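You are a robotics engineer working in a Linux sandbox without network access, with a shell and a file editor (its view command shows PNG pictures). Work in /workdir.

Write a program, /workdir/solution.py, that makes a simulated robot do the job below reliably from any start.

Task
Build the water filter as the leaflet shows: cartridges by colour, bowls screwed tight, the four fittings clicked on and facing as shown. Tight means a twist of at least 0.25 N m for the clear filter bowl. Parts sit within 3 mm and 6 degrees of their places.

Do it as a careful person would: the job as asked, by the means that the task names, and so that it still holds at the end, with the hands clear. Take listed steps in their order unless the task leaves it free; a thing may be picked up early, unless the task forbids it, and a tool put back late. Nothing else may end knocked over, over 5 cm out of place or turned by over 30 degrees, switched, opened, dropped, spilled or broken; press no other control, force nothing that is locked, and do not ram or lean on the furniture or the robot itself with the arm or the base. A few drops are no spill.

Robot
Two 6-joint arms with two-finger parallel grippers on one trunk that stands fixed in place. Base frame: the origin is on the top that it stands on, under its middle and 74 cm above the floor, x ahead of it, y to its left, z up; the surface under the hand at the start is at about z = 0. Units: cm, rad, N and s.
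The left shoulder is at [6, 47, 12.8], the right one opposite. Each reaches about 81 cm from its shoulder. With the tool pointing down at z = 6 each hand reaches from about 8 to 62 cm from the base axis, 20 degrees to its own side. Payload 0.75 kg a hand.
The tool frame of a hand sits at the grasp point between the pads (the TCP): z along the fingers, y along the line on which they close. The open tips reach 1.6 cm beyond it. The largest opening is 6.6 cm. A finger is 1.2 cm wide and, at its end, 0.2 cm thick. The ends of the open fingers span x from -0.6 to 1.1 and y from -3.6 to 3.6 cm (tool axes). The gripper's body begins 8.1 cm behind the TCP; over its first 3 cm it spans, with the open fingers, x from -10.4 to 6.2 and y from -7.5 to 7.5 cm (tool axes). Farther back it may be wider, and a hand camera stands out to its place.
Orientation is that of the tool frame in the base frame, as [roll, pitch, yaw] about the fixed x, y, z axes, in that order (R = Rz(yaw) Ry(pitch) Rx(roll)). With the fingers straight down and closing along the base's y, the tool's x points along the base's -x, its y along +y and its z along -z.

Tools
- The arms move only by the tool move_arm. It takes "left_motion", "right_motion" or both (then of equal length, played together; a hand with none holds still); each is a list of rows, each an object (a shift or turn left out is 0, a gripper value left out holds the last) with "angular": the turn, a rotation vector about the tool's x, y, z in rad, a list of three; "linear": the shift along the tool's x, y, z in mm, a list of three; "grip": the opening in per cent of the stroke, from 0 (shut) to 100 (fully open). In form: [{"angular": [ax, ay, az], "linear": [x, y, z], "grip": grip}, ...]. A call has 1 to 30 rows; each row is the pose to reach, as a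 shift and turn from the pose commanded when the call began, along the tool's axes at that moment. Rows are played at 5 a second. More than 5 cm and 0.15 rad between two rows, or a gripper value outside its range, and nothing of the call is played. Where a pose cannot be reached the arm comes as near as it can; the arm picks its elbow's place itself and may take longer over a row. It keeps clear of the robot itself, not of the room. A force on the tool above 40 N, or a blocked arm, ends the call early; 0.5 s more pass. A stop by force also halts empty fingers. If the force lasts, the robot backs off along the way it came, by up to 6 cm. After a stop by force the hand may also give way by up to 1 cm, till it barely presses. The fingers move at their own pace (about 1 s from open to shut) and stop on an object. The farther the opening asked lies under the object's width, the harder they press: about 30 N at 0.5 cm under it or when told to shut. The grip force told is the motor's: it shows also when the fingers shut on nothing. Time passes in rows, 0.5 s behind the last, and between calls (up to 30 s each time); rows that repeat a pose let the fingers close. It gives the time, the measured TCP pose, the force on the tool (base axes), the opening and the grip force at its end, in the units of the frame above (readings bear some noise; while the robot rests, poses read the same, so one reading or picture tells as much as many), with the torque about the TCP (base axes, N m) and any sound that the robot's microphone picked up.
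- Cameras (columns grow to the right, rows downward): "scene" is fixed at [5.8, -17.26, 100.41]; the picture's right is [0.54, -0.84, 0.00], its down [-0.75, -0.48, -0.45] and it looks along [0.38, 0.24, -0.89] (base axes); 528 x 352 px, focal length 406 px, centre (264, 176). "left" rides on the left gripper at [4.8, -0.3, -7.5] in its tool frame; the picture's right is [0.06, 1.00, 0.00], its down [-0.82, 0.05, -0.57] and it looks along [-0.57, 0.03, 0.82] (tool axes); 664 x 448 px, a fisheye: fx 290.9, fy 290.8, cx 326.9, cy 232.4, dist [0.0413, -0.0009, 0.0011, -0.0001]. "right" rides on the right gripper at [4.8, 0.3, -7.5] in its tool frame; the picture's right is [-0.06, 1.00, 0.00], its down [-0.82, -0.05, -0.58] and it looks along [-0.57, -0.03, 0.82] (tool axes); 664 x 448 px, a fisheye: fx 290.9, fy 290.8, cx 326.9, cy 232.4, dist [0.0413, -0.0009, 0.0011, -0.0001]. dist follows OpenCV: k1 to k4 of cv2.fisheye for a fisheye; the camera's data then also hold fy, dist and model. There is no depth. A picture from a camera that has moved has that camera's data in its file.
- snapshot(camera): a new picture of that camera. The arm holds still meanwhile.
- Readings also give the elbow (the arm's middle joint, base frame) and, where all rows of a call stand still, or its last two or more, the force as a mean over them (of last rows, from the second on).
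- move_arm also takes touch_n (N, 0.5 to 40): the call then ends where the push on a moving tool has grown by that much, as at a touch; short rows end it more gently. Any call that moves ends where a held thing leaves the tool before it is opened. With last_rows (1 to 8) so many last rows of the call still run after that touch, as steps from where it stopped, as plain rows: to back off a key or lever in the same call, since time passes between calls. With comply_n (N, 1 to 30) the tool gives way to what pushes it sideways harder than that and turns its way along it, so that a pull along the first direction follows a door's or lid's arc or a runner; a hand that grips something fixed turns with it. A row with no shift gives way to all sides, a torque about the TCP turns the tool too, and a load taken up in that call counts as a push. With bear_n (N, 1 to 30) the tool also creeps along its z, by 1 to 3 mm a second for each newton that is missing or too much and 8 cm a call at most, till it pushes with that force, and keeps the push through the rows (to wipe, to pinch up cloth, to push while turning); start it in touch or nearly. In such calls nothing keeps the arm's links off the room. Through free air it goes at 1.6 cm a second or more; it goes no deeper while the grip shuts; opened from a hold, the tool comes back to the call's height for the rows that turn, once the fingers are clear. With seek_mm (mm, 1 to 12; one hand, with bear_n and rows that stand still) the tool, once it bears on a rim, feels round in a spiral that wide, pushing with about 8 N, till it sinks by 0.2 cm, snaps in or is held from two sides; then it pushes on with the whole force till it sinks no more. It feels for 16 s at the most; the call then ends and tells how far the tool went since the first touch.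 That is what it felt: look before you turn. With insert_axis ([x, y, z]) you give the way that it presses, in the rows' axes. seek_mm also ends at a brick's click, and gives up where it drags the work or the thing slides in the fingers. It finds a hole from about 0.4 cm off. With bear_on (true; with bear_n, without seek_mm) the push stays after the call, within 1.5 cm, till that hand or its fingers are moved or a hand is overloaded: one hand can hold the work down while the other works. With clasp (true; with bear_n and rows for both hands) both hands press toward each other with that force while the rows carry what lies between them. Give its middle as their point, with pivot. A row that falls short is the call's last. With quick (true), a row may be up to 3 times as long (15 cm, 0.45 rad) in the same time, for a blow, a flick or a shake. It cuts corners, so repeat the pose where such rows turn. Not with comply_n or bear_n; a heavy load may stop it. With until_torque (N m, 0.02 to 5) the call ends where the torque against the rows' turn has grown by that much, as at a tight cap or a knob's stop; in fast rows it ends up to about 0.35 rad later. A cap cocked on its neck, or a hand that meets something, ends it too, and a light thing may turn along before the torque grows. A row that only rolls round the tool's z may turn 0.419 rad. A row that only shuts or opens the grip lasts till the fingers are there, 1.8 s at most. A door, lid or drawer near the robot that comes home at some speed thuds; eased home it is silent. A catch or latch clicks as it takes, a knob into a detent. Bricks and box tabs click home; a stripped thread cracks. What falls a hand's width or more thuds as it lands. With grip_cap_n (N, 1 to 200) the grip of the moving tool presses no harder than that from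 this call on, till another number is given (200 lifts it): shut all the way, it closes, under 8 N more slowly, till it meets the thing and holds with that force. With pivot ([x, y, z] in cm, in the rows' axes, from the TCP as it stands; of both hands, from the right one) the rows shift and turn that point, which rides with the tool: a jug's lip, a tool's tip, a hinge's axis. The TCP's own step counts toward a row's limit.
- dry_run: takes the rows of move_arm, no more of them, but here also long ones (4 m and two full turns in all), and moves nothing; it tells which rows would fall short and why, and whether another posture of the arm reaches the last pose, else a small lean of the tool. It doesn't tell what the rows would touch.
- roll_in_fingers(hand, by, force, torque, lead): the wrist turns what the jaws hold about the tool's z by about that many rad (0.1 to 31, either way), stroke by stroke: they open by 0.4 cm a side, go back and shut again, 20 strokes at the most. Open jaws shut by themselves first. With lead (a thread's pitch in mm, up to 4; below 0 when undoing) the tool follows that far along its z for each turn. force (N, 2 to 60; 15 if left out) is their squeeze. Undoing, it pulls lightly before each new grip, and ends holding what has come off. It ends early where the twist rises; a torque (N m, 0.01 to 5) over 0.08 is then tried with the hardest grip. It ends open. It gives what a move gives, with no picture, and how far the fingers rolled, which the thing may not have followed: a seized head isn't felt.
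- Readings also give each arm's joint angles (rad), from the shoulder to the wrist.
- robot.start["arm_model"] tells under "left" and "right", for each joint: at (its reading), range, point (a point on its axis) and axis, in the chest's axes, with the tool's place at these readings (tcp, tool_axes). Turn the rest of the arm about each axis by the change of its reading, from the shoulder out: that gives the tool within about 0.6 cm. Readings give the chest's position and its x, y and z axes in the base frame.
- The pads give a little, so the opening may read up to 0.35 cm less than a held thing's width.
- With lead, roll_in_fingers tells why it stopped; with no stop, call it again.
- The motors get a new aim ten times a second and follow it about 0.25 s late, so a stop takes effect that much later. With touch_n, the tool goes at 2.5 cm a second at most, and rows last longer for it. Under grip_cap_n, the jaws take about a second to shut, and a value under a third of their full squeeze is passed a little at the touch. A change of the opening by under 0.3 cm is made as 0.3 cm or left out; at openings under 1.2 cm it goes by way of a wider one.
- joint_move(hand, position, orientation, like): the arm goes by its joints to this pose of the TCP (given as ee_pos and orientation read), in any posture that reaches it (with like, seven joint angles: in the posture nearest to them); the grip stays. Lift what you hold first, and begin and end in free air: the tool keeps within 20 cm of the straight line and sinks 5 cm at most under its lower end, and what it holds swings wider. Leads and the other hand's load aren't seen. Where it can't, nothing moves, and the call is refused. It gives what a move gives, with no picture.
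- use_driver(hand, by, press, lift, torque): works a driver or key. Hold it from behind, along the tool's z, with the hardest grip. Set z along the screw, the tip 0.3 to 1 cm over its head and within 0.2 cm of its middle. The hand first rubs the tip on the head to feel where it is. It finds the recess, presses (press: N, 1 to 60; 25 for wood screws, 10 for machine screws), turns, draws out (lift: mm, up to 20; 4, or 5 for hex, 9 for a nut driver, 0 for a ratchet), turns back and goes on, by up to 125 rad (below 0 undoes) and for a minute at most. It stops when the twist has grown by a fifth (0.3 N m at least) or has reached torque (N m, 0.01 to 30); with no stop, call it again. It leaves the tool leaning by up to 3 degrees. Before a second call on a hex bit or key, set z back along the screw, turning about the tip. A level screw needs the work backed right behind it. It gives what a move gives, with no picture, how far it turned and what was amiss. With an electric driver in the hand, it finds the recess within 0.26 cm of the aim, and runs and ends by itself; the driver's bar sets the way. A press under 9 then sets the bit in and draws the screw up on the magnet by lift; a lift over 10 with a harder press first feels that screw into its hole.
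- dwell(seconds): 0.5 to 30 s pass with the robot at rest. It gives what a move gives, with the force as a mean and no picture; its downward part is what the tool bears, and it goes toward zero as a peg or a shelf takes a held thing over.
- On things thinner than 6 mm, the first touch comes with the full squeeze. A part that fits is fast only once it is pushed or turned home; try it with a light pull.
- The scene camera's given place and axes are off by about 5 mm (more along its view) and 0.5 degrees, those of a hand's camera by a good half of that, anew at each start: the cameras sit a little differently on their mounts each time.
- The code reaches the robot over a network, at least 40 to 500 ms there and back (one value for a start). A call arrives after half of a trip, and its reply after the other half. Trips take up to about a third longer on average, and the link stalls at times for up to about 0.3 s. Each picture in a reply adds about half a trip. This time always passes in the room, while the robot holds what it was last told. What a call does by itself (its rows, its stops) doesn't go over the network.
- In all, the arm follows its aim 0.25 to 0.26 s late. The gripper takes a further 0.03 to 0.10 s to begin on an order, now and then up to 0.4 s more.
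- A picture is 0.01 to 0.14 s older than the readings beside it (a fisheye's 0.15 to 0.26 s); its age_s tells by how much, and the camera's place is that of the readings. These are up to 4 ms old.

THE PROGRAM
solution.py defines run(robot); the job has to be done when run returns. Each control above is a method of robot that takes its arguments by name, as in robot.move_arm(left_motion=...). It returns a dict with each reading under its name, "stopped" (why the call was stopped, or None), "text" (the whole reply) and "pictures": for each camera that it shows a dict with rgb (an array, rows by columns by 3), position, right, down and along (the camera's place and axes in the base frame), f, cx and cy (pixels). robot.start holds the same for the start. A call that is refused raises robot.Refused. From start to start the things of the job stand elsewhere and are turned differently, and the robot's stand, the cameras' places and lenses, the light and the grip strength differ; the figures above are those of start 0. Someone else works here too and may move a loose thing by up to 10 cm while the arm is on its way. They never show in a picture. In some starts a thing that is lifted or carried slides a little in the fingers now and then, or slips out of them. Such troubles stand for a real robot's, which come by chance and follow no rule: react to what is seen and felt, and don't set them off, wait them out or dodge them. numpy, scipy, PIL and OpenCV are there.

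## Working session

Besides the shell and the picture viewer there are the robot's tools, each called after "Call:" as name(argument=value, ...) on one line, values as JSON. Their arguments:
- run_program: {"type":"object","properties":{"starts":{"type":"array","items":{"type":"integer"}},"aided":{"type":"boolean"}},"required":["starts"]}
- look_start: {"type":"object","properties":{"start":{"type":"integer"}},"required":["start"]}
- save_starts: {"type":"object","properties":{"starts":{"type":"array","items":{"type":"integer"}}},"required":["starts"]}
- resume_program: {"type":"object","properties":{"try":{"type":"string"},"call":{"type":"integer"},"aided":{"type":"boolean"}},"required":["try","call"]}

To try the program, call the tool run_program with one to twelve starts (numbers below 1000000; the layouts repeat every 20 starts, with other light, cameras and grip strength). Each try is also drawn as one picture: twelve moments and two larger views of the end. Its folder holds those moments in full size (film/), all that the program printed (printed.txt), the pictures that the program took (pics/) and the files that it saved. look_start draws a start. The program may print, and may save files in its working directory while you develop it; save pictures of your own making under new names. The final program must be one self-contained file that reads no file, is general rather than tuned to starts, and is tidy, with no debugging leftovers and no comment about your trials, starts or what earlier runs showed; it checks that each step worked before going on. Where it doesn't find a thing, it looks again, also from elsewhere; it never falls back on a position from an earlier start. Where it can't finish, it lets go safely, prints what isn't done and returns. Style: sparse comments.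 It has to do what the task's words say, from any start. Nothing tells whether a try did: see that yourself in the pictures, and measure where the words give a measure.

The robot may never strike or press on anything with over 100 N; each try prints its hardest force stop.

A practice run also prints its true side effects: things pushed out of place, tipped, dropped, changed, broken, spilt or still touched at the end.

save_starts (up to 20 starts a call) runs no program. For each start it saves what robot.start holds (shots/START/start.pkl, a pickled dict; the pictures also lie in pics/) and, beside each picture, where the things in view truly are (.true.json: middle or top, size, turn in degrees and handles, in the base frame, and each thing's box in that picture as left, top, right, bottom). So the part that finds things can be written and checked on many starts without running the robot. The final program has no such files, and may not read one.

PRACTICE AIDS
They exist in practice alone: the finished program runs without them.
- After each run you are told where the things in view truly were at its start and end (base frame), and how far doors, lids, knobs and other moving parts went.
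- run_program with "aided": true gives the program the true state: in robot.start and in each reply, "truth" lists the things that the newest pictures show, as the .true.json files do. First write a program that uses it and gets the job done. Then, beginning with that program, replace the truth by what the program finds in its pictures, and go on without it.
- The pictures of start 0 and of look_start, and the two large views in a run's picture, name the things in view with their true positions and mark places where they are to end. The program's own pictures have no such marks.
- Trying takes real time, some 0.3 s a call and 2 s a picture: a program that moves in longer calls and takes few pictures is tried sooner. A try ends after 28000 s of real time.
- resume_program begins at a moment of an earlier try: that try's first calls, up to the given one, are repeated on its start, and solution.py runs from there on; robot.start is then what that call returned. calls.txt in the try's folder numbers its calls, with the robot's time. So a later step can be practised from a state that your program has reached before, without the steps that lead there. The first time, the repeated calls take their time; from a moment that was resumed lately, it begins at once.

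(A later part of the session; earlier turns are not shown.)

Call:
run_program(starts=[0,1,2,3,4,5,6,7,8,9,10,11], aided=true)

```text
start 0: the program ran to its end; ended at 651 s after 199 calls; force stops 0; side effects: none; picture: runs/033_start0/film.png
truly, at the start (base frame, cm): water filter base middle [40.4, -2.5, 3.3], turned -89.0 degrees; red seal ring middle [26.7, 30.7, 2.0], turned -89.0 degrees; yellow filter cartridge middle [43.3, 23.6, 4.9], turned -89.0 degrees; blue end plug middle [35.2, 30.9, 2.3], turned -89.0 degrees; red seal ring middle [26.8, 23.2, 2.0], turned -89.0 degrees; black filter cartridge middle [43.2, 31.1, 4.9], turned -89.0 degrees; blue end plug middle [35.3, 23.4, 2.3], turned -89.0 degrees; red seal ring middle [27.0, 15.7, 2.0], turned -89.0 degrees; green filter cartridge middle [43.5, 16.1, 4.9], turned -89.0 degrees; blue end plug middle [35.5, 15.9, 2.3], turned -89.0 degrees; clear filter bowl middle [43.8, -22.4, 5.8], turned -89.0 degrees; clear filter bowl middle [44.1, -32.4, 5.8], turned -89.0 degrees; clear filter bowl middle [35.1, -36.1, 5.8], turned -89.0 degrees; grey inlet elbow middle [27.2, 6.0, 2.6], turned -89.0 degrees; filter gauge middle [27.4, -3.8, 3.7], turned -89.0 degrees; red filter lever middle [27.7, -12.3, 2.5], turned -89.0 degrees
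truly, at the end (base frame, cm): water filter base middle [40.4, -2.5, 3.3], turned -89.0 degrees; red seal ring middle [26.7, 30.7, 2.0], turned -89.0 degrees; yellow filter cartridge middle [43.3, 23.6, 4.9], turned -89.0 degrees; blue end plug middle [35.2, 30.9, 2.3], turned -89.0 degrees; red seal ring middle [26.8, 23.2, 2.0], turned -89.0 degrees; black filter cartridge middle [43.2, 31.1, 4.9], turned -89.0 degrees; blue end plug middle [35.3, 23.4, 2.3], turned -89.0 degrees; red seal ring middle [27.0, 15.7, 2.0], turned -89.0 degrees; green filter cartridge middle [43.5, 16.1, 4.9], turned -89.0 degrees; blue end plug middle [35.5, 15.9, 2.3], turned -89.0 degrees; clear filter bowl middle [43.8, -22.4, 5.8], turned -89.0 degrees; clear filter bowl middle [44.1, -32.4, 5.8], turned -89.0 degrees; clear filter bowl middle [35.1, -36.1, 5.8], turned -89.0 degrees; grey inlet elbow middle [27.2, 6.0, 2.6], turned -89.0 degrees; filter gauge middle [27.4, -3.8, 3.7], turned -89.0 degrees; red filter lever middle [27.7, -12.3, 2.5], turned -89.0 degrees
Trying again: no hand can take the spout to its place.
Trying again: no hand can take the spout to its place.
Trying again: no hand can take the spout to its place.
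Trying again: no hand can take the spout to its place.
Trying again: no hand can take the spout to its place.
Trying again: no hand can take the spout to its place.
Trying again: no hand can take the spout to its place.
Trying again: no hand can take the spout to its place.
Trying again: the spout is not where it was.
SKIP 196 spout its pin the spout was not found again
calls 199 pics 90 real 793

start 1: the program ran to its end; ended at 1229 s after 551 calls; force stops 0; side effects: none; picture: runs/033_start1/film.png
truly, at the start (base frame, cm): water filter base middle [34.7, -2.5, 3.3], turned -93.0 degrees; red seal ring middle [23.5, 31.6, 2.0], turned -93.0 degrees; yellow filter cartridge middle [39.6, 23.3, 4.9], turned -93.0 degrees; blue end plug middle [32.0, 31.2, 2.3], turned -93.0 degrees; red seal ring middle [23.1, 24.2, 2.0], turned -93.0 degrees; black filter cartridge middle [40.0, 30.8, 4.9], turned -93.0 degrees; blue end plug middle [31.6, 23.7, 2.3], turned -93.0 degrees; red seal ring middle [22.7, 16.7, 2.0], turned -93.0 degrees; green filter cartridge middle [39.2, 15.8, 4.9], turned -93.0 degrees; blue end plug middle [31.2, 16.2, 2.3], turned -93.0 degrees; clear filter bowl middle [36.7, -22.6, 5.8], turned -93.0 degrees; clear filter bowl middle [36.2, -32.6, 5.8], turned -93.0 degrees; clear filter bowl middle [27.0, -35.6, 5.8], turned -93.0 degrees; grey inlet elbow middle [22.2, 7.0, 2.6], turned -93.0 degrees; filter gauge middle [21.7, -2.8, 3.7], turned -93.0 degrees; red filter lever middle [21.4, -11.3, 2.5], turned -93.0 degrees
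truly, at the end (base frame, cm): water filter base middle [34.7, -2.5, 3.3], turned -93.0 degrees; red seal ring middle [23.5, 31.7, 2.0], turned -93.0 degrees; yellow filter cartridge middle [39.6, 23.3, 4.9], turned -93.0 degrees; blue end plug middle [32.0, 31.2, 2.3], turned -93.0 degrees; red seal ring middle [23.1, 24.2, 2.0], turned -93.0 degrees; black filter cartridge middle [40.0, 30.8, 4.9], turned -93.0 degrees; blue end plug middle [31.6, 23.7, 2.3], turned -93.0 degrees; red seal ring middle [22.7, 16.7, 2.0], turned -93.0 degrees; green filter cartridge middle [39.2, 15.8, 4.9], turned -93.0 degrees; blue end plug middle [31.2, 16.2, 2.3], turned -93.0 degrees; clear filter bowl middle [36.6, -22.6, 5.8], turned -93.0 degrees; clear filter bowl middle [36.1, -32.6, 5.8], turned -93.0 degrees; clear filter bowl middle [26.9, -35.6, 5.8], turned -93.0 degrees; grey inlet elbow middle [22.2, 7.0, 2.6], turned -93.0 degrees; filter gauge middle [21.7, -2.8, 3.7], turned -93.0 degrees; red filter lever middle [21.3, -11.3, 2.5], turned -93.0 degrees
Trying again: the spout left the fingers.
Trying again: the spout is not where it was.
Trying again: the spout is not seen in the hand.
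Trying again: no hand can take the spout to its place.
Trying again: no hand can take the spout to its place.
Trying again: the spout is not where it was.
Trying again: the spout is not seen in the hand.
Trying again: the spout is not seen in the hand.
Trying again: the spout is not seen in the hand.
Trying again: the spout is not seen in the hand.
Trying again: the spout is not seen in the hand.
Trying again: the spout is not seen in the hand.
Trying again: the spout is not seen in the hand.
Trying again: the spout is not seen in the hand.
Trying again: the spout is not seen in the hand.
Trying again: the spout is not where it was.
Trying again: the spout is not where it was.
Trying again: the spout is not where it was.
Trying again: the spout is not seen in the hand.
SKIP 529 spout its pin the spout could not be fitted
calls 551 pics 158 real 1556

start 2: the program ran to its end; ended at 516 s after 217 calls; force stops 0; side effects: none; picture: runs/033_start2/film.png
truly, at the start (base frame, cm): water filter base middle [39.8, -0.6, 3.3], turned -88.0 degrees; red seal ring middle [25.8, 32.6, 2.0], turned -88.0 degrees; yellow filter cartridge middle [42.5, 25.5, 4.9], turned -88.0 degrees; blue end plug middle [34.3, 32.8, 2.3], turned -88.0 degrees; red seal ring middle [26.0, 25.1, 2.0], turned -88.0 degrees; black filter cartridge middle [42.3, 33.0, 4.9], turned -88.0 degrees; blue end plug middle [34.5, 25.3, 2.3], turned -88.0 degrees; red seal ring middle [26.3, 17.6, 2.0], turned -88.0 degrees; green filter cartridge middle [42.7, 18.0, 4.9], turned -88.0 degrees; blue end plug middle [34.7, 17.8, 2.3], turned -88.0 degrees; clear filter bowl middle [43.3, -20.5, 5.8], turned -88.0 degrees; clear filter bowl middle [43.6, -30.5, 5.8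], turned -88.0 degrees; clear filter bowl middle [34.7, -34.2, 5.8], turned -88.0 degrees; grey inlet elbow middle [26.5, 7.9, 2.6], turned -88.0 degrees; filter gauge middle [26.8, -1.9, 3.7], turned -88.0 degrees; red filter lever middle [27.1, -10.4, 2.5], turned -88.0 degrees
truly, at the end (base frame, cm): water filter base middle [39.4, -0.6, 3.3], turned -89.0 degrees; red seal ring middle [25.8, 32.7, 2.0], turned -89.0 degrees; yellow filter cartridge middle [42.4, 25.5, 4.9], turned -89.0 degrees; blue end plug middle [34.3, 32.8, 2.3], turned -89.0 degrees; red seal ring middle [25.9, 25.2, 2.0], turned -89.0 degrees; black filter cartridge middle [42.3, 33.0, 4.9], turned -89.0 degrees; blue end plug middle [34.4, 25.3, 2.3], turned -89.0 degrees; red seal ring middle [26.1, 17.7, 2.0], turned -89.0 degrees; green filter cartridge middle [42.6, 18.0, 4.9], turned -89.0 degrees; blue end plug middle [34.6, 17.8, 2.3], turned -89.0 degrees; clear filter bowl middle [42.7, -20.5, 5.8], turned -89.0 degrees; clear filter bowl middle [42.9, -30.5, 5.8], turned -89.0 degrees; clear filter bowl middle [33.9, -34.2, 5.8], turned -89.0 degrees; grey inlet elbow middle [26.2, 8.0, 2.6], turned -89.0 degrees; filter gauge middle [26.4, -1.8, 3.7], turned -89.0 degrees; red filter lever middle [26.6, -10.3, 2.5], turned -89.0 degrees
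Trying again: the spout left the fingers.
Trying again: the spout left the fingers.
Trying again: the spout is not where it was.
Trying again: the spout is not where it was.
Trying again: the spout is not where it was.
Trying again: no hand can take the spout to its place.
Trying again: the spout is not where it was.
Trying again: the spout is not where it was.
Trying again: the spout is not where it was.
calls 217 pics 63 real 672

start 3: the program ran to its end; ended at 511 s after 190 calls; force stops 0; side effects: none; picture: runs/033_start3/film.png
truly, at the start (base frame, cm): water filter base middle [34.3, -3.6, 3.3], turned -90.0 degrees; red seal ring middle [21.4, 30.0, 2.0], turned -90.0 degrees; yellow filter cartridge middle [37.8, 22.4, 4.9], turned -90.0 degrees; blue end plug middle [29.9, 29.9, 2.3], turned -90.0 degrees; red seal ring middle [21.3, 22.5, 2.0], turned -90.0 degrees; black filter cartridge middle [37.9, 29.9, 4.9], turned -90.0 degrees; blue end plug middle [29.8, 22.4, 2.3], turned -90.0 degrees; red seal ring middle [21.3, 15.0, 2.0], turned -90.0 degrees; green filter cartridge middle [37.8, 14.9, 4.9], turned -90.0 degrees; blue end plug middle [29.8, 14.9, 2.3], turned -90.0 degrees; clear filter bowl middle [37.3, -23.6, 5.8], turned -90.0 degrees; clear filter bowl middle [37.3, -33.6, 5.8], turned -90.0 degrees; clear filter bowl middle [28.3, -37.1, 5.8], turned -90.0 degrees; grey inlet elbow middle [21.3, 5.3, 2.6], turned -90.0 degrees; filter gauge middle [21.3, -4.5, 3.7], turned -90.0 degrees; red filter lever middle [21.4, -13.0, 2.5], turned -90.0 degrees
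truly, at the end (base frame, cm): water filter base middle [34.3, -3.6, 3.3], turned -90.0 degrees; red seal ring middle [21.4, 30.0, 2.0], turned -90.0 degrees; yellow filter cartridge middle [37.8, 22.4, 4.9], turned -90.0 degrees; blue end plug middle [29.9, 29.9, 2.3], turned -90.0 degrees; red seal ring middle [21.3, 22.5, 2.0], turned -90.0 degrees; black filter cartridge middle [37.9, 29.9, 4.9], turned -90.0 degrees; blue end plug middle [29.8, 22.4, 2.3], turned -90.0 degrees; red seal ring middle [21.3, 15.0, 2.0], turned -90.0 degrees; green filter cartridge middle [37.8, 14.9, 4.9], turned -90.0 degrees; blue end plug middle [29.8, 14.9, 2.3], turned -90.0 degrees; clear filter bowl middle [37.3, -23.6, 5.8], turned -90.0 degrees; clear filter bowl middle [37.3, -33.6, 5.8], turned -90.0 degrees; clear filter bowl middle [28.3, -37.1, 5.8], turned -90.0 degrees; grey inlet elbow middle [21.3, 5.3, 2.6], turned -90.0 degrees; filter gauge middle [21.3, -4.5, 3.7], turned -90.0 degrees; red filter lever middle [21.4, -13.0, 2.5], turned -90.0 degrees
Trying again: no hand can take the spout to its place.
Trying again: no hand can take the spout to its place.
Trying again: no hand can take the spout to its place.
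Trying again: no hand can take the spout to its place.
Trying again: no hand can take the spout to its place.
Trying again: no hand can take the spout to its place.
Trying again: no hand can take the spout to its place.
Trying again: no hand can take the spout to its place.
Trying again: no hand can take the spout to its place.
Trying again: no hand can take the spout to its place.
Trying again: no hand can take the spout to its place.
Trying again: no hand can take the spout to its place.
Trying again: no hand can take the spout to its place.
Trying again: no hand can take the spout to its place.
Trying again: no hand can take the spout to its place.
Trying again: no hand can take the spout to its place.
Trying again: no hand can take the spout to its place.
Trying again: no hand can take the spout to its place.
Trying again: no hand can take the spout to its place.
Trying again: no hand can take the spout to its place.
SKIP 187 spout its pin the spout could not be fitted
calls 190 pics 92 real 627

start 4: the program ran to its end; ended at 449 s after 183 calls; force stops 0; side effects: none; picture: runs/033_start4/film.png
truly, at the start (base frame, cm): water filter base middle [39.9, 0.3, 3.3], turned -92.0 degrees; red seal ring middle [28.1, 34.2, 2.0], turned -92.0 degrees; yellow filter cartridge middle [44.3, 26.1, 4.9], turned -92.0 degrees; blue end plug middle [36.6, 33.9, 2.3], turned -92.0 degrees; red seal ring middle [27.8, 26.7, 2.0], turned -92.0 degrees; black filter cartridge middle [44.6, 33.6, 4.9], turned -92.0 degrees; blue end plug middle [36.3, 26.4, 2.3], turned -92.0 degrees; red seal ring middle [27.5, 19.2, 2.0], turned -92.0 degrees; green filter cartridge middle [44.0, 18.6, 4.9], turned -92.0 degrees; blue end plug middle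 [36.0, 18.9, 2.3], turned -92.0 degrees; clear filter bowl middle [42.2, -19.8, 5.8], turned -92.0 degrees; clear filter bowl middle [41.9, -29.8, 5.8], turned -92.0 degrees; clear filter bowl middle [32.7, -33.0, 5.8], turned -92.0 degrees; grey inlet elbow middle [27.2, 9.5, 2.6], turned -92.0 degrees; filter gauge middle [26.9, -0.3, 3.7], turned -92.0 degrees; red filter lever middle [26.7, -8.8, 2.5], turned -92.0 degrees
truly, at the end (base frame, cm): water filter base middle [39.9, 0.3, 3.3], turned -92.0 degrees; red seal ring middle [28.1, 34.2, 2.0], turned -92.0 degrees; yellow filter cartridge middle [44.3, 26.1, 4.9], turned -92.0 degrees; blue end plug middle [36.6, 33.9, 2.3], turned -92.0 degrees; red seal ring middle [27.8, 26.7, 2.0], turned -92.0 degrees; black filter cartridge middle [44.6, 33.6, 4.9], turned -92.0 degrees; blue end plug middle [36.3, 26.4, 2.3], turned -92.0 degrees; red seal ring middle [27.5, 19.2, 2.0], turned -92.0 degrees; green filter cartridge middle [44.0, 18.6, 4.9], turned -92.0 degrees; blue end plug middle [36.0, 18.9, 2.3], turned -92.0 degrees; clear filter bowl middle [42.2, -19.8, 5.8], turned -92.0 degrees; clear filter bowl middle [41.9, -29.8, 5.8], turned -92.0 degrees; clear filter bowl middle [32.7, -33.0, 5.8], turned -92.0 degrees; grey inlet elbow middle [27.2, 9.5, 2.6], turned -92.0 degrees; filter gauge middle [26.9, -0.3, 3.7], turned -92.0 degrees; red filter lever middle [26.7, -8.8, 2.5], turned -92.0 degrees
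Trying again: the spout is not seen in the hand.
Trying again: no hand can take the spout to its place.
Trying again: the spout is not seen in the hand.
Trying again: no hand can take the spout to its place.
Trying again: no hand can take the spout to its place.
Trying again: no hand can take the spout to its place.
Trying again: no hand can take the spout to its place.
Trying again: no hand can take the spout to its place.
Trying again: no hand can take the spout to its place.
Trying again: no hand can take the spout to its place.
Trying again: no hand can take the spout to its place.
Trying again: no hand can take the spout to its place.
Trying again: no hand can take the spout to its place.
Trying again: no hand can take the spout to its place.
Trying again: no hand can take the spout to its place.
Trying again: no hand can take the spout to its place.
Trying again: no hand can take the spout to its place.
Trying again: no hand can take the spout to its place.
Trying again: no hand can take the spout to its place.
Trying again: no hand can take the spout to its place.
SKIP 180 spout its pin the spout could not be fitted
calls 183 pics 73 real 570

start 5: the program crashed; ended at 548 s after 210 calls; force stops 0; side effects: none; picture: runs/033_start5/film.png
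truly, at the start (base frame, cm): water filter base middle [35.9, -3.4, 3.3], turned -89.0 degrees; red seal ring middle [22.0, 29.7, 2.0], turned -89.0 degrees; yellow filter cartridge middle [38.7, 22.6, 4.9], turned -89.0 degrees; blue end plug middle [30.5, 29.9, 2.3], turned -89.0 degrees; red seal ring middle [22.2, 22.2, 2.0], turned -89.0 degrees; black filter cartridge middle [38.5, 30.1, 4.9], turned -89.0 degrees; blue end plug middle [30.7, 22.4, 2.3], turned -89.0 degrees; red seal ring middle [22.4, 14.7, 2.0], turned -89.0 degrees; green filter cartridge middle [38.9, 15.1, 4.9], turned -89.0 degrees; blue end plug middle [30.9, 14.9, 2.3], turned -89.0 degrees; clear filter bowl middle [39.4, -23.4, 5.8], turned -89.0 degrees; clear filter bowl middle [39.6, -33.4, 5.8], turned -89.0 degrees; clear filter bowl middle [30.7, -37.1, 5.8], turned -89.0 degrees; grey inlet elbow middle [22.7, 5.0, 2.6], turned -89.0 degrees; filter gauge middle [22.9, -4.8, 3.7], turned -89.0 degrees; red filter lever middle [23.2, -13.3, 2.5], turned -89.0 degrees
truly, at the end (base frame, cm): water filter base middle [35.9, -3.4, 3.3], turned -89.0 degrees; yellow filter cartridge middle [38.7, 22.6, 4.9], turned -89.0 degrees; black filter cartridge middle [38.5, 30.1, 4.9], turned -89.0 degrees; red seal ring middle [22.4, 14.7, 2.0], turned -89.0 degrees; green filter cartridge middle [38.9, 15.1, 4.9], turned -89.0 degrees; clear filter bowl middle [39.4, -23.4, 5.8], turned -89.0 degrees; clear filter bowl middle [39.6, -33.4, 5.8], turned -89.0 degrees; clear filter bowl middle [30.7, -37.1, 5.8], turned -89.0 degrees; grey inlet elbow middle [22.7, 5.0, 2.6], turned -89.0 degrees; filter gauge middle [22.9, -4.8, 3.7], turned -89.0 degrees; red filter lever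 middle [23.2, -13.3, 2.5], turned -89.0 degrees; filter spout middle [24.6, -25.3, 6.4], turned -88.0 degrees; waffle iron cord middle [63.0, -42.0, 16.9]; waffle iron plug middle [64.0, -47.3, 24.3], turned 180.0 degrees; pale parts board middle [31.4, -3.5, 1.1], turned -89.0 degrees; soups book middle [54.7, -41.4, -4.2], turned 0.0 degrees
truly, parts that move: top baking drawer slides from 0 (shut) to 392 (open) mm: 0 at the start, 0 to 0 on the way, 0 at the end; waffle iron lid turns from 0 (shut) to 100 (open) degrees: -0 at the start, -0 to -0 on the way, -0 at the end
its place.
Trying again: no hand can take the spout to its place.
Trying again: no hand can take the spout to its place.
Trying again: no hand can take the spout to its place.
Trying again: no hand can take the spout to its place.
Trying again: no hand can take the spout to its place.
Trying again: no hand can take the spout to its place.
Trying again: no hand can take the spout to its place.
Trying again: no hand can take the spout to its place.
Trying again: no hand can take the spout to its place.
Trying again: no hand can take the spout to its place.
Trying again: no hand can take the spout to its place.
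Trying again: no hand can take the spout to its place.
Trying again: no hand can take the spout to its place.
Trying again: no hand can take the spout to its place.
SKIP 207 spout its pin the spout could not be fitted
in run
    try: job.fit(kind,seat)
         ~~~~~~~^^^^^^^^^^^
  File "solution.py", line 1679, in jfit
    mark(self,f'{SPY.n:04d}'); log('=====',kind.name,seat[:3,3]); return _jfit(self,kind,seat,*a)
                                                                         ~~~~~^^^^^^^^^^^^^^^^^^^
  File "solution.py", line 1553, in fit
    raise Trouble(f'the {kind.name} could not be fitted')
<run_path>.Trouble: the spout could not be fitted

During handling of the above exception, another exception occurred:

Traceback (most recent call last):
  File "solution.py", line 1714, in run
    SPY.snapshot(camera='scene'); log('TRUTH',truths())
                                              ~~~~~~^^
  File "solution.py", line 1652, in truths
    return [(t['name'], t['centre'], t['yaw'], t['tilt']) for t in T if word in t['name']]
                                     ~^^^^^^^
KeyError: 'yaw'

Traceback (most recent call last):
  File "solution.py", line 1732, in run
    _run(robot)
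    ~~~~^^^^^^^
  File "solution.py", line 1719, in run
    job.finish(); SPY.snapshot(camera='scene'); log('TRUTH',truths()); say('calls',SPY.n,'pics',SPY.snaps,'real',round(time.time()-t0))
                                                            ~~~~~~^^
  File "solution.py", line 1652, in truths
    return [(t['name'], t['centre'], t['yaw'], t['tilt']) for t in T if word in t['name']]
                                     ~^^^^^^^
KeyError: 'yaw'

start 6: the program ran to its end; ended at 891 s after 312 calls; force stops 0; side effects: none; picture: runs/033_start6/film.png
truly, at the start (base frame, cm): water filter base middle [39.8, -0.4, 3.3], turned -91.0 degrees; red seal ring middle [27.7, 33.5, 2.0], turned -91.0 degrees; yellow filter cartridge middle [44.0, 25.6, 4.9], turned -91.0 degrees; blue end plug middle [36.2, 33.3, 2.3], turned -91.0 degrees; red seal ring middle [27.5, 26.0, 2.0], turned -91.0 degrees; black filter cartridge middle [44.2, 33.1, 4.9], turned -91.0 degrees; blue end plug middle [36.0, 25.8, 2.3], turned -91.0 degrees; red seal ring middle [27.3, 18.5, 2.0], turned -91.0 degrees; green filter cartridge middle [43.8, 18.1, 4.9], turned -91.0 degrees; blue end plug middle [35.8, 18.3, 2.3], turned -91.0 degrees; clear filter bowl middle [42.3, -20.4, 5.8], turned -91.0 degrees; clear filter bowl middle [42.1, -30.4, 5.8], turned -91.0 degrees; clear filter bowl middle [33.0, -33.7, 5.8], turned -91.0 degrees; grey inlet elbow middle [27.1, 8.8, 2.6], turned -91.0 degrees; filter gauge middle [26.8, -1.0, 3.7], turned -91.0 degrees; red filter lever middle [26.7, -9.5, 2.5], turned -91.0 degrees
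truly, at the end (base frame, cm): water filter base middle [39.8, -0.4, 3.3], turned -91.0 degrees; red seal ring middle [27.7, 33.5, 2.0], turned -91.0 degrees; yellow filter cartridge middle [44.0, 25.6, 4.9], turned -91.0 degrees; blue end plug middle [36.2, 33.3, 2.3], turned -91.0 degrees; red seal ring middle [27.5, 26.0, 2.0], turned -91.0 degrees; black filter cartridge middle [44.2, 33.1, 4.9], turned -91.0 degrees; blue end plug middle [36.0, 25.8, 2.3], turned -91.0 degrees; red seal ring middle [27.3, 18.5, 2.0], turned -91.0 degrees; green filter cartridge middle [43.8, 18.1, 4.9], turned -91.0 degrees; blue end plug middle [35.8, 18.3, 2.3], turned -91.0 degrees; clear filter bowl middle [42.3, -20.4, 5.8], turned -91.0 degrees; clear filter bowl middle [42.1, -30.4, 5.8], turned -91.0 degrees; clear filter bowl middle [33.0, -33.7, 5.8], turned -91.0 degrees; grey inlet elbow middle [27.1, 8.8, 2.6], turned -91.0 degrees; filter gauge middle [26.8, -1.0, 3.7], turned -91.0 degrees; red filter lever middle [26.7, -9.5, 2.5], turned -91.0 degrees
Trying again: no hand can take the spout to its place.
Trying again: no hand can take the spout to its place.
Trying again: no hand can take the spout to its place.
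Trying again: no hand can take the spout to its place.
Trying again: no hand can take the spout to its place.
Trying again: no hand can take the spout to its place.
Trying again: no hand can take the spout to its place.
Trying again: no hand can take the spout to its place.
Trying again: no hand can take the spout to its place.
Trying again: no hand can take the spout to its place.
Trying again: no hand can take the spout to its place.
Trying again: no hand can take the spout to its place.
Trying again: no hand can take the spout to its place.
Trying again: no hand can take the spout to its place.
Trying again: no hand can take the spout to its place.
Trying again: no hand can take the spout to its place.
Trying again: no hand can take the spout to its place.
Trying again: no hand can take the spout to its place.
Trying again: no hand can take the spout to its place.
Trying again: no hand can take the spout to its place.
SKIP 309 spout its pin the spout could not be fitted
calls 312 pics 153 real 1033

start 7: the program ran to its end; ended at 584 s after 212 calls; force stops 0; side effects: none; picture: runs/033_start7/film.png
truly, at the start (base frame, cm): water filter base middle [34.7, -3.4, 3.3], turned -88.0 degrees; red seal ring middle [20.8, 29.7, 2.0], turned -88.0 degrees; yellow filter cartridge middle [37.5, 22.7, 4.9], turned -88.0 degrees; blue end plug middle [29.3, 29.9, 2.3], turned -88.0 degrees; red seal ring middle [21.0, 22.2, 2.0], turned -88.0 degrees; black filter cartridge middle [37.3, 30.2, 4.9], turned -88.0 degrees; blue end plug middle [29.5, 22.4, 2.3], turned -88.0 degrees; red seal ring middle [21.2, 14.7, 2.0], turned -88.0 degrees; green filter cartridge middle [37.7, 15.2, 4.9], turned -88.0 degrees; blue end plug middle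 [29.7, 14.9, 2.3], turned -88.0 degrees; clear filter bowl middle [38.3, -23.3, 5.8], turned -88.0 degrees; clear filter bowl middle [38.6, -33.3, 5.8], turned -88.0 degrees; clear filter bowl middle [29.7, -37.1, 5.8], turned -88.0 degrees; grey inlet elbow middle [21.5, 5.0, 2.6], turned -88.0 degrees; filter gauge middle [21.8, -4.8, 3.7], turned -88.0 degrees; red filter lever middle [22.1, -13.3, 2.5], turned -88.0 degrees
truly, at the end (base frame, cm): water filter base middle [34.7, -3.4, 3.3], turned -88.0 degrees; red seal ring middle [20.8, 29.7, 2.0], turned -88.0 degrees; yellow filter cartridge middle [37.5, 22.7, 4.9], turned -88.0 degrees; blue end plug middle [29.3, 29.9, 2.3], turned -88.0 degrees; red seal ring middle [21.0, 22.2, 2.0], turned -88.0 degrees; black filter cartridge middle [37.3, 30.2, 4.9], turned -88.0 degrees; blue end plug middle [29.5, 22.4, 2.3], turned -88.0 degrees; red seal ring middle [21.2, 14.7, 2.0], turned -88.0 degrees; green filter cartridge middle [37.7, 15.2, 4.9], turned -88.0 degrees; blue end plug middle [29.7, 14.9, 2.3], turned -88.0 degrees; clear filter bowl middle [38.3, -23.3, 5.8], turned -88.0 degrees; clear filter bowl middle [38.6, -33.3, 5.8], turned -88.0 degrees; clear filter bowl middle [29.7, -37.1, 5.8], turned -88.0 degrees; grey inlet elbow middle [21.5, 5.0, 2.6], turned -88.0 degrees; filter gauge middle [21.8, -4.8, 3.7], turned -88.0 degrees; red filter lever middle [22.1, -13.3, 2.5], turned -88.0 degrees
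Trying again: no hand can take the spout to its place.
Trying again: no hand can take the spout to its place.
Trying again: no hand can take the spout to its place.
Trying again: no hand can take the spout to its place.
Trying again: no hand can take the spout to its place.
Trying again: no hand can take the spout to its place.
Trying again: no hand can take the spout to its place.
Trying again: no hand can take the spout to its place.
Trying again: no hand can take the spout to its place.
Trying again: no hand can take the spout to its place.
Trying again: no hand can take the spout to its place.
Trying again: no hand can take the spout to its place.
Trying again: no hand can take the spout to its place.
Trying again: no hand can take the spout to its place.
Trying again: no hand can take the spout to its place.
Trying again: no hand can take the spout to its place.
Trying again: no hand can take the spout to its place.
Trying again: no hand can take the spout to its place.
Trying again: no hand can take the spout to its place.
Trying again: no hand can take the spout to its place.
SKIP 208 spout its pin the spout could not be fitted
calls 212 pics 101 real 747

start 8: the program ran to its end; ended at 932 s after 449 calls; force stops 3, the hardest at 57 N; side effects: none; picture: runs/033_start8/film.png
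truly, at the start (base frame, cm): water filter base middle [35.0, -4.5, 3.3], turned -88.0 degrees; red seal ring middle [21.1, 28.6, 2.0], turned -88.0 degrees; yellow filter cartridge middle [37.8, 21.6, 4.9], turned -88.0 degrees; blue end plug middle [29.6, 28.9, 2.3], turned -88.0 degrees; red seal ring middle [21.3, 21.1, 2.0], turned -88.0 degrees; black filter cartridge middle [37.6, 29.1, 4.9], turned -88.0 degrees; blue end plug middle [29.8, 21.4, 2.3], turned -88.0 degrees; red seal ring middle [21.5, 13.6, 2.0], turned -88.0 degrees; green filter cartridge middle [38.0, 14.1, 4.9], turned -88.0 degrees; blue end plug middle [30.0, 13.9, 2.3], turned -88.0 degrees; clear filter bowl middle [38.6, -24.4, 5.8], turned -88.0 degrees; clear filter bowl middle [38.8, -34.4, 5.8], turned -88.0 degrees; clear filter bowl middle [29.9, -38.2, 5.8], turned -88.0 degrees; grey inlet elbow middle [21.8, 3.9, 2.6], turned -88.0 degrees; filter gauge middle [22.1, -5.9, 3.7], turned -88.0 degrees; red filter lever middle [22.4, -14.4, 2.5], turned -88.0 degrees
truly, at the end (base frame, cm): water filter base middle [34.9, -4.5, 3.3], turned -89.0 degrees; red seal ring middle [21.1, 28.7, 2.0], turned -89.0 degrees; yellow filter cartridge middle [37.8, 21.6, 4.9], turned -89.0 degrees; blue end plug middle [29.6, 28.9, 2.3], turned -89.0 degrees; red seal ring middle [21.3, 21.2, 2.0], turned -89.0 degrees; black filter cartridge middle [37.6, 29.1, 4.9], turned -89.0 degrees; blue end plug middle [29.8, 21.4, 2.3], turned -89.0 degrees; red seal ring middle [21.5, 13.7, 2.0], turned -89.0 degrees; green filter cartridge middle [38.0, 14.1, 4.9], turned -89.0 degrees; blue end plug middle [30.0, 13.9, 2.3], turned -89.0 degrees; clear filter bowl middle [38.4,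 -24.4, 5.8], turned -89.0 degrees; clear filter bowl middle [38.6, -34.4, 5.8], turned -89.0 degrees; clear filter bowl middle [29.7, -38.1, 5.8], turned -89.0 degrees; grey inlet elbow middle [21.7, 4.0, 2.6], turned -89.0 degrees; filter gauge middle [21.9, -5.8, 3.7], turned -89.0 degrees; red filter lever middle [22.2, -14.3, 2.5], turned -89.0 degrees
Trying again: the spout is not where it was.
Trying again: the spout left the fingers.
Trying again: the spout is not where it was.
Trying again: the spout is not where it was.
Trying again: the spout is not where it was.
Trying again: the spout is not where it was.
Trying again: the spout is not where it was.
Trying again: the spout is not where it was.
Trying again: the spout is not where it was.
Trying again: the spout is not where it was.
Trying again: the spout is not seen in the hand.
Trying again: no hand can take the spout to its place.
Trying again: the spout is not seen in the hand.
Trying again: the spout is not seen in the hand.
Trying again: the spout is not seen in the hand.
Trying again: the spout is not seen on its seat.
Trying again: the spout is not where it was.
Trying again: the spout is not where it was.
Trying again: the right hand met something.
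SKIP 443 spout its pin the spout could not be fitted
calls 449 pics 130 real 1215

start 9: the program ran to its end; ended at 1315 s after 590 calls; force stops 0; side effects: none; picture: runs/033_start9/film.png
truly, at the start (base frame, cm): water filter base middle [31.4, 0.5, 3.3], turned -89.0 degrees; red seal ring middle [18.1, 33.8, 2.0], turned -89.0 degrees; yellow filter cartridge middle [34.6, 26.5, 4.9], turned -89.0 degrees; blue end plug middle [26.6, 33.9, 2.3], turned -89.0 degrees; red seal ring middle [18.1, 26.3, 2.0], turned -89.0 degrees; black filter cartridge middle [34.6, 34.0, 4.9], turned -89.0 degrees; blue end plug middle [26.6, 26.4, 2.3], turned -89.0 degrees; red seal ring middle [18.2, 18.8, 2.0], turned -89.0 degrees; green filter cartridge middle [34.7, 19.0, 4.9], turned -89.0 degrees; blue end plug middle [26.7, 18.9, 2.3], turned -89.0 degrees; clear filter bowl middle [34.6, -19.5, 5.8], turned -89.0 degrees; clear filter bowl middle [34.8, -29.5, 5.8], turned -89.0 degrees; clear filter bowl middle [25.8, -33.1, 5.8], turned -89.0 degrees; grey inlet elbow middle [18.3, 9.1, 2.6], turned -89.0 degrees; filter gauge middle [18.4, -0.7, 3.7], turned -89.0 degrees; red filter lever middle [18.6, -9.2, 2.5], turned -89.0 degrees
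truly, at the end (base frame, cm): water filter base middle [31.1, -0.1, 3.3], turned -89.0 degrees; red seal ring middle [18.1, 33.8, 2.0], turned -89.0 degrees; yellow filter cartridge middle [34.6, 26.5, 4.9], turned -89.0 degrees; blue end plug middle [26.6, 33.9, 2.3], turned -89.0 degrees; red seal ring middle [18.1, 26.3, 2.0], turned -89.0 degrees; black filter cartridge middle [34.6, 34.0, 4.9], turned -89.0 degrees; blue end plug middle [26.6, 26.4, 2.3], turned -89.0 degrees; red seal ring middle [18.2, 18.8, 2.0], turned -89.0 degrees; green filter cartridge middle [34.7, 19.0, 4.9], turned -89.0 degrees; blue end plug middle [26.7, 18.9, 2.3], turned -89.0 degrees; clear filter bowl middle [34.7, -19.5, 5.8], turned -89.0 degrees; clear filter bowl middle [34.8, -29.5, 5.8], turned -89.0 degrees; clear filter bowl middle [25.8, -33.1, 5.8], turned -89.0 degrees; grey inlet elbow middle [18.3, 9.1, 2.6], turned -89.0 degrees; filter gauge middle [18.4, -0.7, 3.7], turned -89.0 degrees; red filter lever middle [18.6, -9.2, 2.5], turned -89.0 degrees
Trying again: no hand can take the spout to its place.
Trying again: no hand can take the spout to its place.
Trying again: the spout is not where it was.
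Trying again: the spout left the fingers.
Trying again: the spout is not where it was.
Trying again: the fingers missed the spout.
Trying again: the spout is not seen in the hand.
Trying again: the spout is not where it was.
Trying again: the spout is not where it was.
Trying again: the spout is not where it was.
Trying again: the spout is not seen in the hand.
Trying again: the spout is not seen in the hand.
Trying again: the spout is not seen in the hand.
Trying again: the spout is not seen in the hand.
Trying again: the spout is not seen in the hand.
Trying again: the right arm cannot reach [ 27. -10.  16.].
Trying again: no hand can take the spout to its place.
SKIP 586 spout its pin the right arm was stopped on its way
calls 590 pics 185 real 1696

start 10: the program ran to its end; ended at 677 s after 249 calls; force stops 0; side effects: none; picture: runs/033_start10/film.png
truly, at the start (base frame, cm): water filter base middle [39.5, 1.4, 3.3], turned -91.0 degrees; red seal ring middle [27.2, 35.2, 2.0], turned -91.0 degrees; yellow filter cartridge middle [43.6, 27.3, 4.9], turned -91.0 degrees; blue end plug middle [35.7, 35.0, 2.3], turned -91.0 degrees; red seal ring middle [27.1, 27.7, 2.0], turned -91.0 degrees; black filter cartridge middle [43.7, 34.8, 4.9], turned -91.0 degrees; blue end plug middle [35.6, 27.5, 2.3], turned -91.0 degrees; red seal ring middle [26.9, 20.2, 2.0], turned -91.0 degrees; green filter cartridge middle [43.4, 19.8, 4.9], turned -91.0 degrees; blue end plug middle [35.4, 20.0, 2.3], turned -91.0 degrees; clear filter bowl middle [42.1, -18.6, 5.8], turned -91.0 degrees; clear filter bowl middle [41.9, -28.6, 5.8], turned -91.0 degrees; clear filter bowl middle [32.8, -31.9, 5.8], turned -91.0 degrees; grey inlet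 elbow middle [26.7, 10.5, 2.6], turned -91.0 degrees; filter gauge middle [26.5, 0.7, 3.7], turned -91.0 degrees; red filter lever middle [26.4, -7.8, 2.5], turned -91.0 degrees
truly, at the end (base frame, cm): water filter base middle [39.5, 1.4, 3.3], turned -91.0 degrees; red seal ring middle [27.2, 35.2, 2.0], turned -91.0 degrees; yellow filter cartridge middle [43.6, 27.3, 4.9], turned -91.0 degrees; blue end plug middle [35.7, 35.0, 2.3], turned -91.0 degrees; red seal ring middle [27.1, 27.7, 2.0], turned -91.0 degrees; black filter cartridge middle [43.7, 34.8, 4.9], turned -91.0 degrees; blue end plug middle [35.6, 27.5, 2.3], turned -91.0 degrees; red seal ring middle [26.9, 20.2, 2.0], turned -91.0 degrees; green filter cartridge middle [43.4, 19.8, 4.9], turned -91.0 degrees; blue end plug middle [35.4, 20.0, 2.3], turned -91.0 degrees; clear filter bowl middle [42.1, -18.6, 5.8], turned -91.0 degrees; clear filter bowl middle [41.9, -28.6, 5.8], turned -91.0 degrees; clear filter bowl middle [32.8, -31.9, 5.8], turned -91.0 degrees; grey inlet elbow middle [26.7, 10.5, 2.6], turned -91.0 degrees; filter gauge middle [26.5, 0.7, 3.7], turned -91.0 degrees; red filter lever middle [26.4, -7.8, 2.5], turned -91.0 degrees
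Trying again: no hand can take the spout to its place.
Trying again: no hand can take the spout to its place.
Trying again: no hand can take the spout to its place.
Trying again: no hand can take the spout to its place.
Trying again: no hand can take the spout to its place.
Trying again: no hand can take the spout to its place.
Trying again: no hand can take the spout to its place.
Trying again: no hand can take the spout to its place.
Trying again: no hand can take the spout to its place.
Trying again: no hand can take the spout to its place.
Trying again: no hand can take the spout to its place.
Trying again: no hand can take the spout to its place.
Trying again: no hand can take the spout to its place.
Trying again: no hand can take the spout to its place.
Trying again: no hand can take the spout to its place.
Trying again: no hand can take the spout to its place.
Trying again: no hand can take the spout to its place.
Trying again: no hand can take the spout to its place.
Trying again: no hand can take the spout to its place.
Trying again: no hand can take the spout to its place.
SKIP 246 spout its pin the spout could not be fitted
calls 249 pics 119 real 940

start 11: the program ran to its end; ended at 1161 s after 426 calls; force stops 0; side effects: none; picture: runs/033_start11/film.png
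truly, at the start (base frame, cm): water filter base middle [39.4, -2.5, 3.3], turned -88.0 degrees; red seal ring middle [25.5, 30.6, 2.0], turned -88.0 degrees; yellow filter cartridge middle [42.2, 23.6, 4.9], turned -88.0 degrees; blue end plug middle [34.0, 30.9, 2.3], turned -88.0 degrees; red seal ring middle [25.7, 23.1, 2.0], turned -88.0 degrees; black filter cartridge middle [42.0, 31.1, 4.9], turned -88.0 degrees; blue end plug middle [34.2, 23.4, 2.3], turned -88.0 degrees; red seal ring middle [25.9, 15.6, 2.0], turned -88.0 degrees; green filter cartridge middle [42.4, 16.1, 4.9], turned -88.0 degrees; blue end plug middle [34.4, 15.9, 2.3], turned -88.0 degrees; clear filter bowl middle [43.0, -22.4, 5.8], turned -88.0 degrees; clear filter bowl middle [43.2, -32.4, 5.8], turned -88.0 degrees; clear filter bowl middle [34.3, -36.2, 5.8], turned -88.0 degrees; grey inlet elbow middle [26.2, 5.9, 2.6], turned -88.0 degrees; filter gauge middle [26.4, -3.9, 3.7], turned -88.0 degrees; red filter lever middle [26.8, -12.4, 2.5], turned -88.0 degrees
truly, at the end (base frame, cm): water filter base middle [39.4, -2.5, 3.3], turned -88.0 degrees; red seal ring middle [25.5, 30.6, 2.0], turned -88.0 degrees; yellow filter cartridge middle [42.2, 23.6, 4.9], turned -88.0 degrees; blue end plug middle [34.0, 30.9, 2.3], turned -88.0 degrees; red seal ring middle [25.7, 23.1, 2.0], turned -88.0 degrees; black filter cartridge middle [42.0, 31.1, 4.9], turned -88.0 degrees; blue end plug middle [34.2, 23.4, 2.3], turned -88.0 degrees; red seal ring middle [25.9, 15.6, 2.0], turned -88.0 degrees; green filter cartridge middle [42.4, 16.1, 4.9], turned -88.0 degrees; blue end plug middle [34.4, 15.9, 2.3], turned -88.0 degrees; clear filter bowl middle [43.0,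 -22.4, 5.8], turned -88.0 degrees; clear filter bowl middle [43.2, -32.4, 5.8], turned -88.0 degrees; clear filter bowl middle [34.3, -36.2, 5.8], turned -88.0 degrees; grey inlet elbow middle [26.2, 5.9, 2.6], turned -88.0 degrees; filter gauge middle [26.4, -3.9, 3.7], turned -88.0 degrees; red filter lever middle [26.8, -12.4, 2.5], turned -88.0 degrees
Trying again: the spout is not seen in the hand.
Trying again: the spout is not seen in the hand.
Trying again: the spout is not seen in the hand.
Trying again: the spout is not where it was.
Trying again: the spout left the fingers.
Trying again: the spout is not where it was.
Trying again: the spout is not seen in the hand.
Trying again: the spout is not where it was.
Trying again: the spout is not seen in the hand.
Trying again: the spout is not where it was.
Trying again: the spout is not seen in the hand.
Trying again: the spout is not where it was.
Trying again: no hand can take the spout to its place.
Trying again: no hand can take the spout to its place.
Trying again: no hand can take the spout to its place.
Trying again: no hand can take the spout to its place.
Trying again: no hand can take the spout to its place.
Trying again: no hand can take the spout to its place.
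Trying again: no hand can take the spout to its place.
Trying again: no hand can take the spout to its place.
SKIP 423 spout its pin the spout could not be fitted
calls 426 pics 143 real 1474
```

```bash
cd /workdir; for s in 0 1 3 4 6 7 10; do echo "== $s"; grep -n -m1 "=====" runs/033_start$s/log.txt; grep -E "advance|PLACE|REVIEW|!!|held" runs/033_start$s/log.txt | head -7 | sed -E 's/ +/ /g' | cut -c1-230; done
```

```text
== 0
254:===== spout [ -4.41 -11.6    2.6 ]
!! 43 advance: Trouble no hand can take the spout to its place
!! 63 advance: Trouble no hand can take the spout to its place
!! 83 advance: Trouble no hand can take the spout to its place
!! 103 advance: Trouble no hand can take the spout to its place
!! 119 advance: Trouble no hand can take the spout to its place
!! 123 advance: Trouble no hand can take the spout to its place
!! 127 advance: Trouble no hand can take the spout to its place
== 1
241:===== spout [ -4.41 -11.6    2.6 ]
43 PLACE spout[ 24.62 -22.38 1.15]t6h-7 <9.0 right g12 lean 0 side 180 hand h177 l0 goal [ -4.41 -11.6 2.6 ]t0h-0>
!! 56 pick: Trouble the spout left the fingers
64 PLACE spout[ 24.25 -23.76 1.04]t6h-9 <9.4 right g12 lean 5 side 180 hand h177 l5 goal [ -4.41 -11.6 2.6 ]t0h-0>
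!! 69 pick: Trouble the spout is not where it was
76 PLACE spout[ 24.26 -23.89 0.94]t5h-10 <15.7 right g12 lean 0 side 180 hand h177 l0 goal [ -4.41 -11.6 2.6 ]t0h-0>
 held [ 25.68 -23.73 3.32]t5h-9 hold [0.09 0. 4.3 ] lean 0.1 truth None
!! 92 pick: Trouble the spout is not seen in the hand
== 3
250:===== spout [ -4.41 -11.6    2.6 ]
!! 43 advance: Trouble no hand can take the spout to its place
!! 73 advance: Trouble no hand can take the spout to its place
!! 93 advance: Trouble no hand can take the spout to its place
!! 123 advance: Trouble no hand can take the spout to its place
!! 127 advance: Trouble no hand can take the spout to its place
!! 131 advance: Trouble no hand can take the spout to its place
!! 135 advance: Trouble no hand can take the spout to its place
== 4
242:===== spout [ -4.41 -11.6    2.6 ]
43 PLACE spout[ 30.43 -20.08 1.05]t6h-4 <9.1 right g12 lean 0 side 180 hand h178 l0 goal [ -4.41 -11.6 2.6 ]t0h-0>
 held [ 30.61 -21.4 3.46]t6h-2 hold [0.32 0. 4.05] lean 0.1 truth None
!! 58 pick: Trouble the spout is not seen in the hand
 held [ 30.51 -21.4 6.44]t6h-2 hold [ 0.24 -0.01 4.05] lean 0.1 truth None
 held [ 30.62 -21.32 2.69]t6h-2 hold [ 0.24 -0.01 4.05] lean 0.1 truth None
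 held [ 30.62 -21.35 1.01]t6h-2 hold [ 0.24 -0.01 4.05] lean 0.1 truth None
!! 78 advance: Trouble no hand can take the spout to its place
== 6
253:===== spout [ -4.41 -11.6    2.6 ]
!! 43 advance: Trouble no hand can take the spout to its place
!! 49 advance: Trouble no hand can take the spout to its place
!! 73 advance: Trouble no hand can take the spout to its place
!! 103 advance: Trouble no hand can take the spout to its place
!! 115 advance: Trouble no hand can take the spout to its place
!! 127 advance: Trouble no hand can take the spout to its place
!! 139 advance: Trouble no hand can take the spout to its place
== 7
260:===== spout [ -4.41 -11.6    2.6 ]
!! 43 advance: Trouble no hand can take the spout to its place
!! 47 advance: Trouble no hand can take the spout to its place
!! 77 advance: Trouble no hand can take the spout to its place
!! 83 advance: Trouble no hand can take the spout to its place
!! 89 advance: Trouble no hand can take the spout to its place
!! 95 advance: Trouble no hand can take the spout to its place
!! 99 advance: Trouble no hand can take the spout to its place
== 10
253:===== spout [ -4.41 -11.6    2.6 ]
!! 43 advance: Trouble no hand can take the spout to its place
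!! 49 advance: Trouble no hand can take the spout to its place
!! 68 advance: Trouble no hand can take the spout to its place
!! 74 advance: Trouble no hand can take the spout to its place
!! 92 advance: Trouble no hand can take the spout to its place
!! 108 advance: Trouble no hand can take the spout to its place
!! 116 advance: Trouble no hand can take the spout to its place
```

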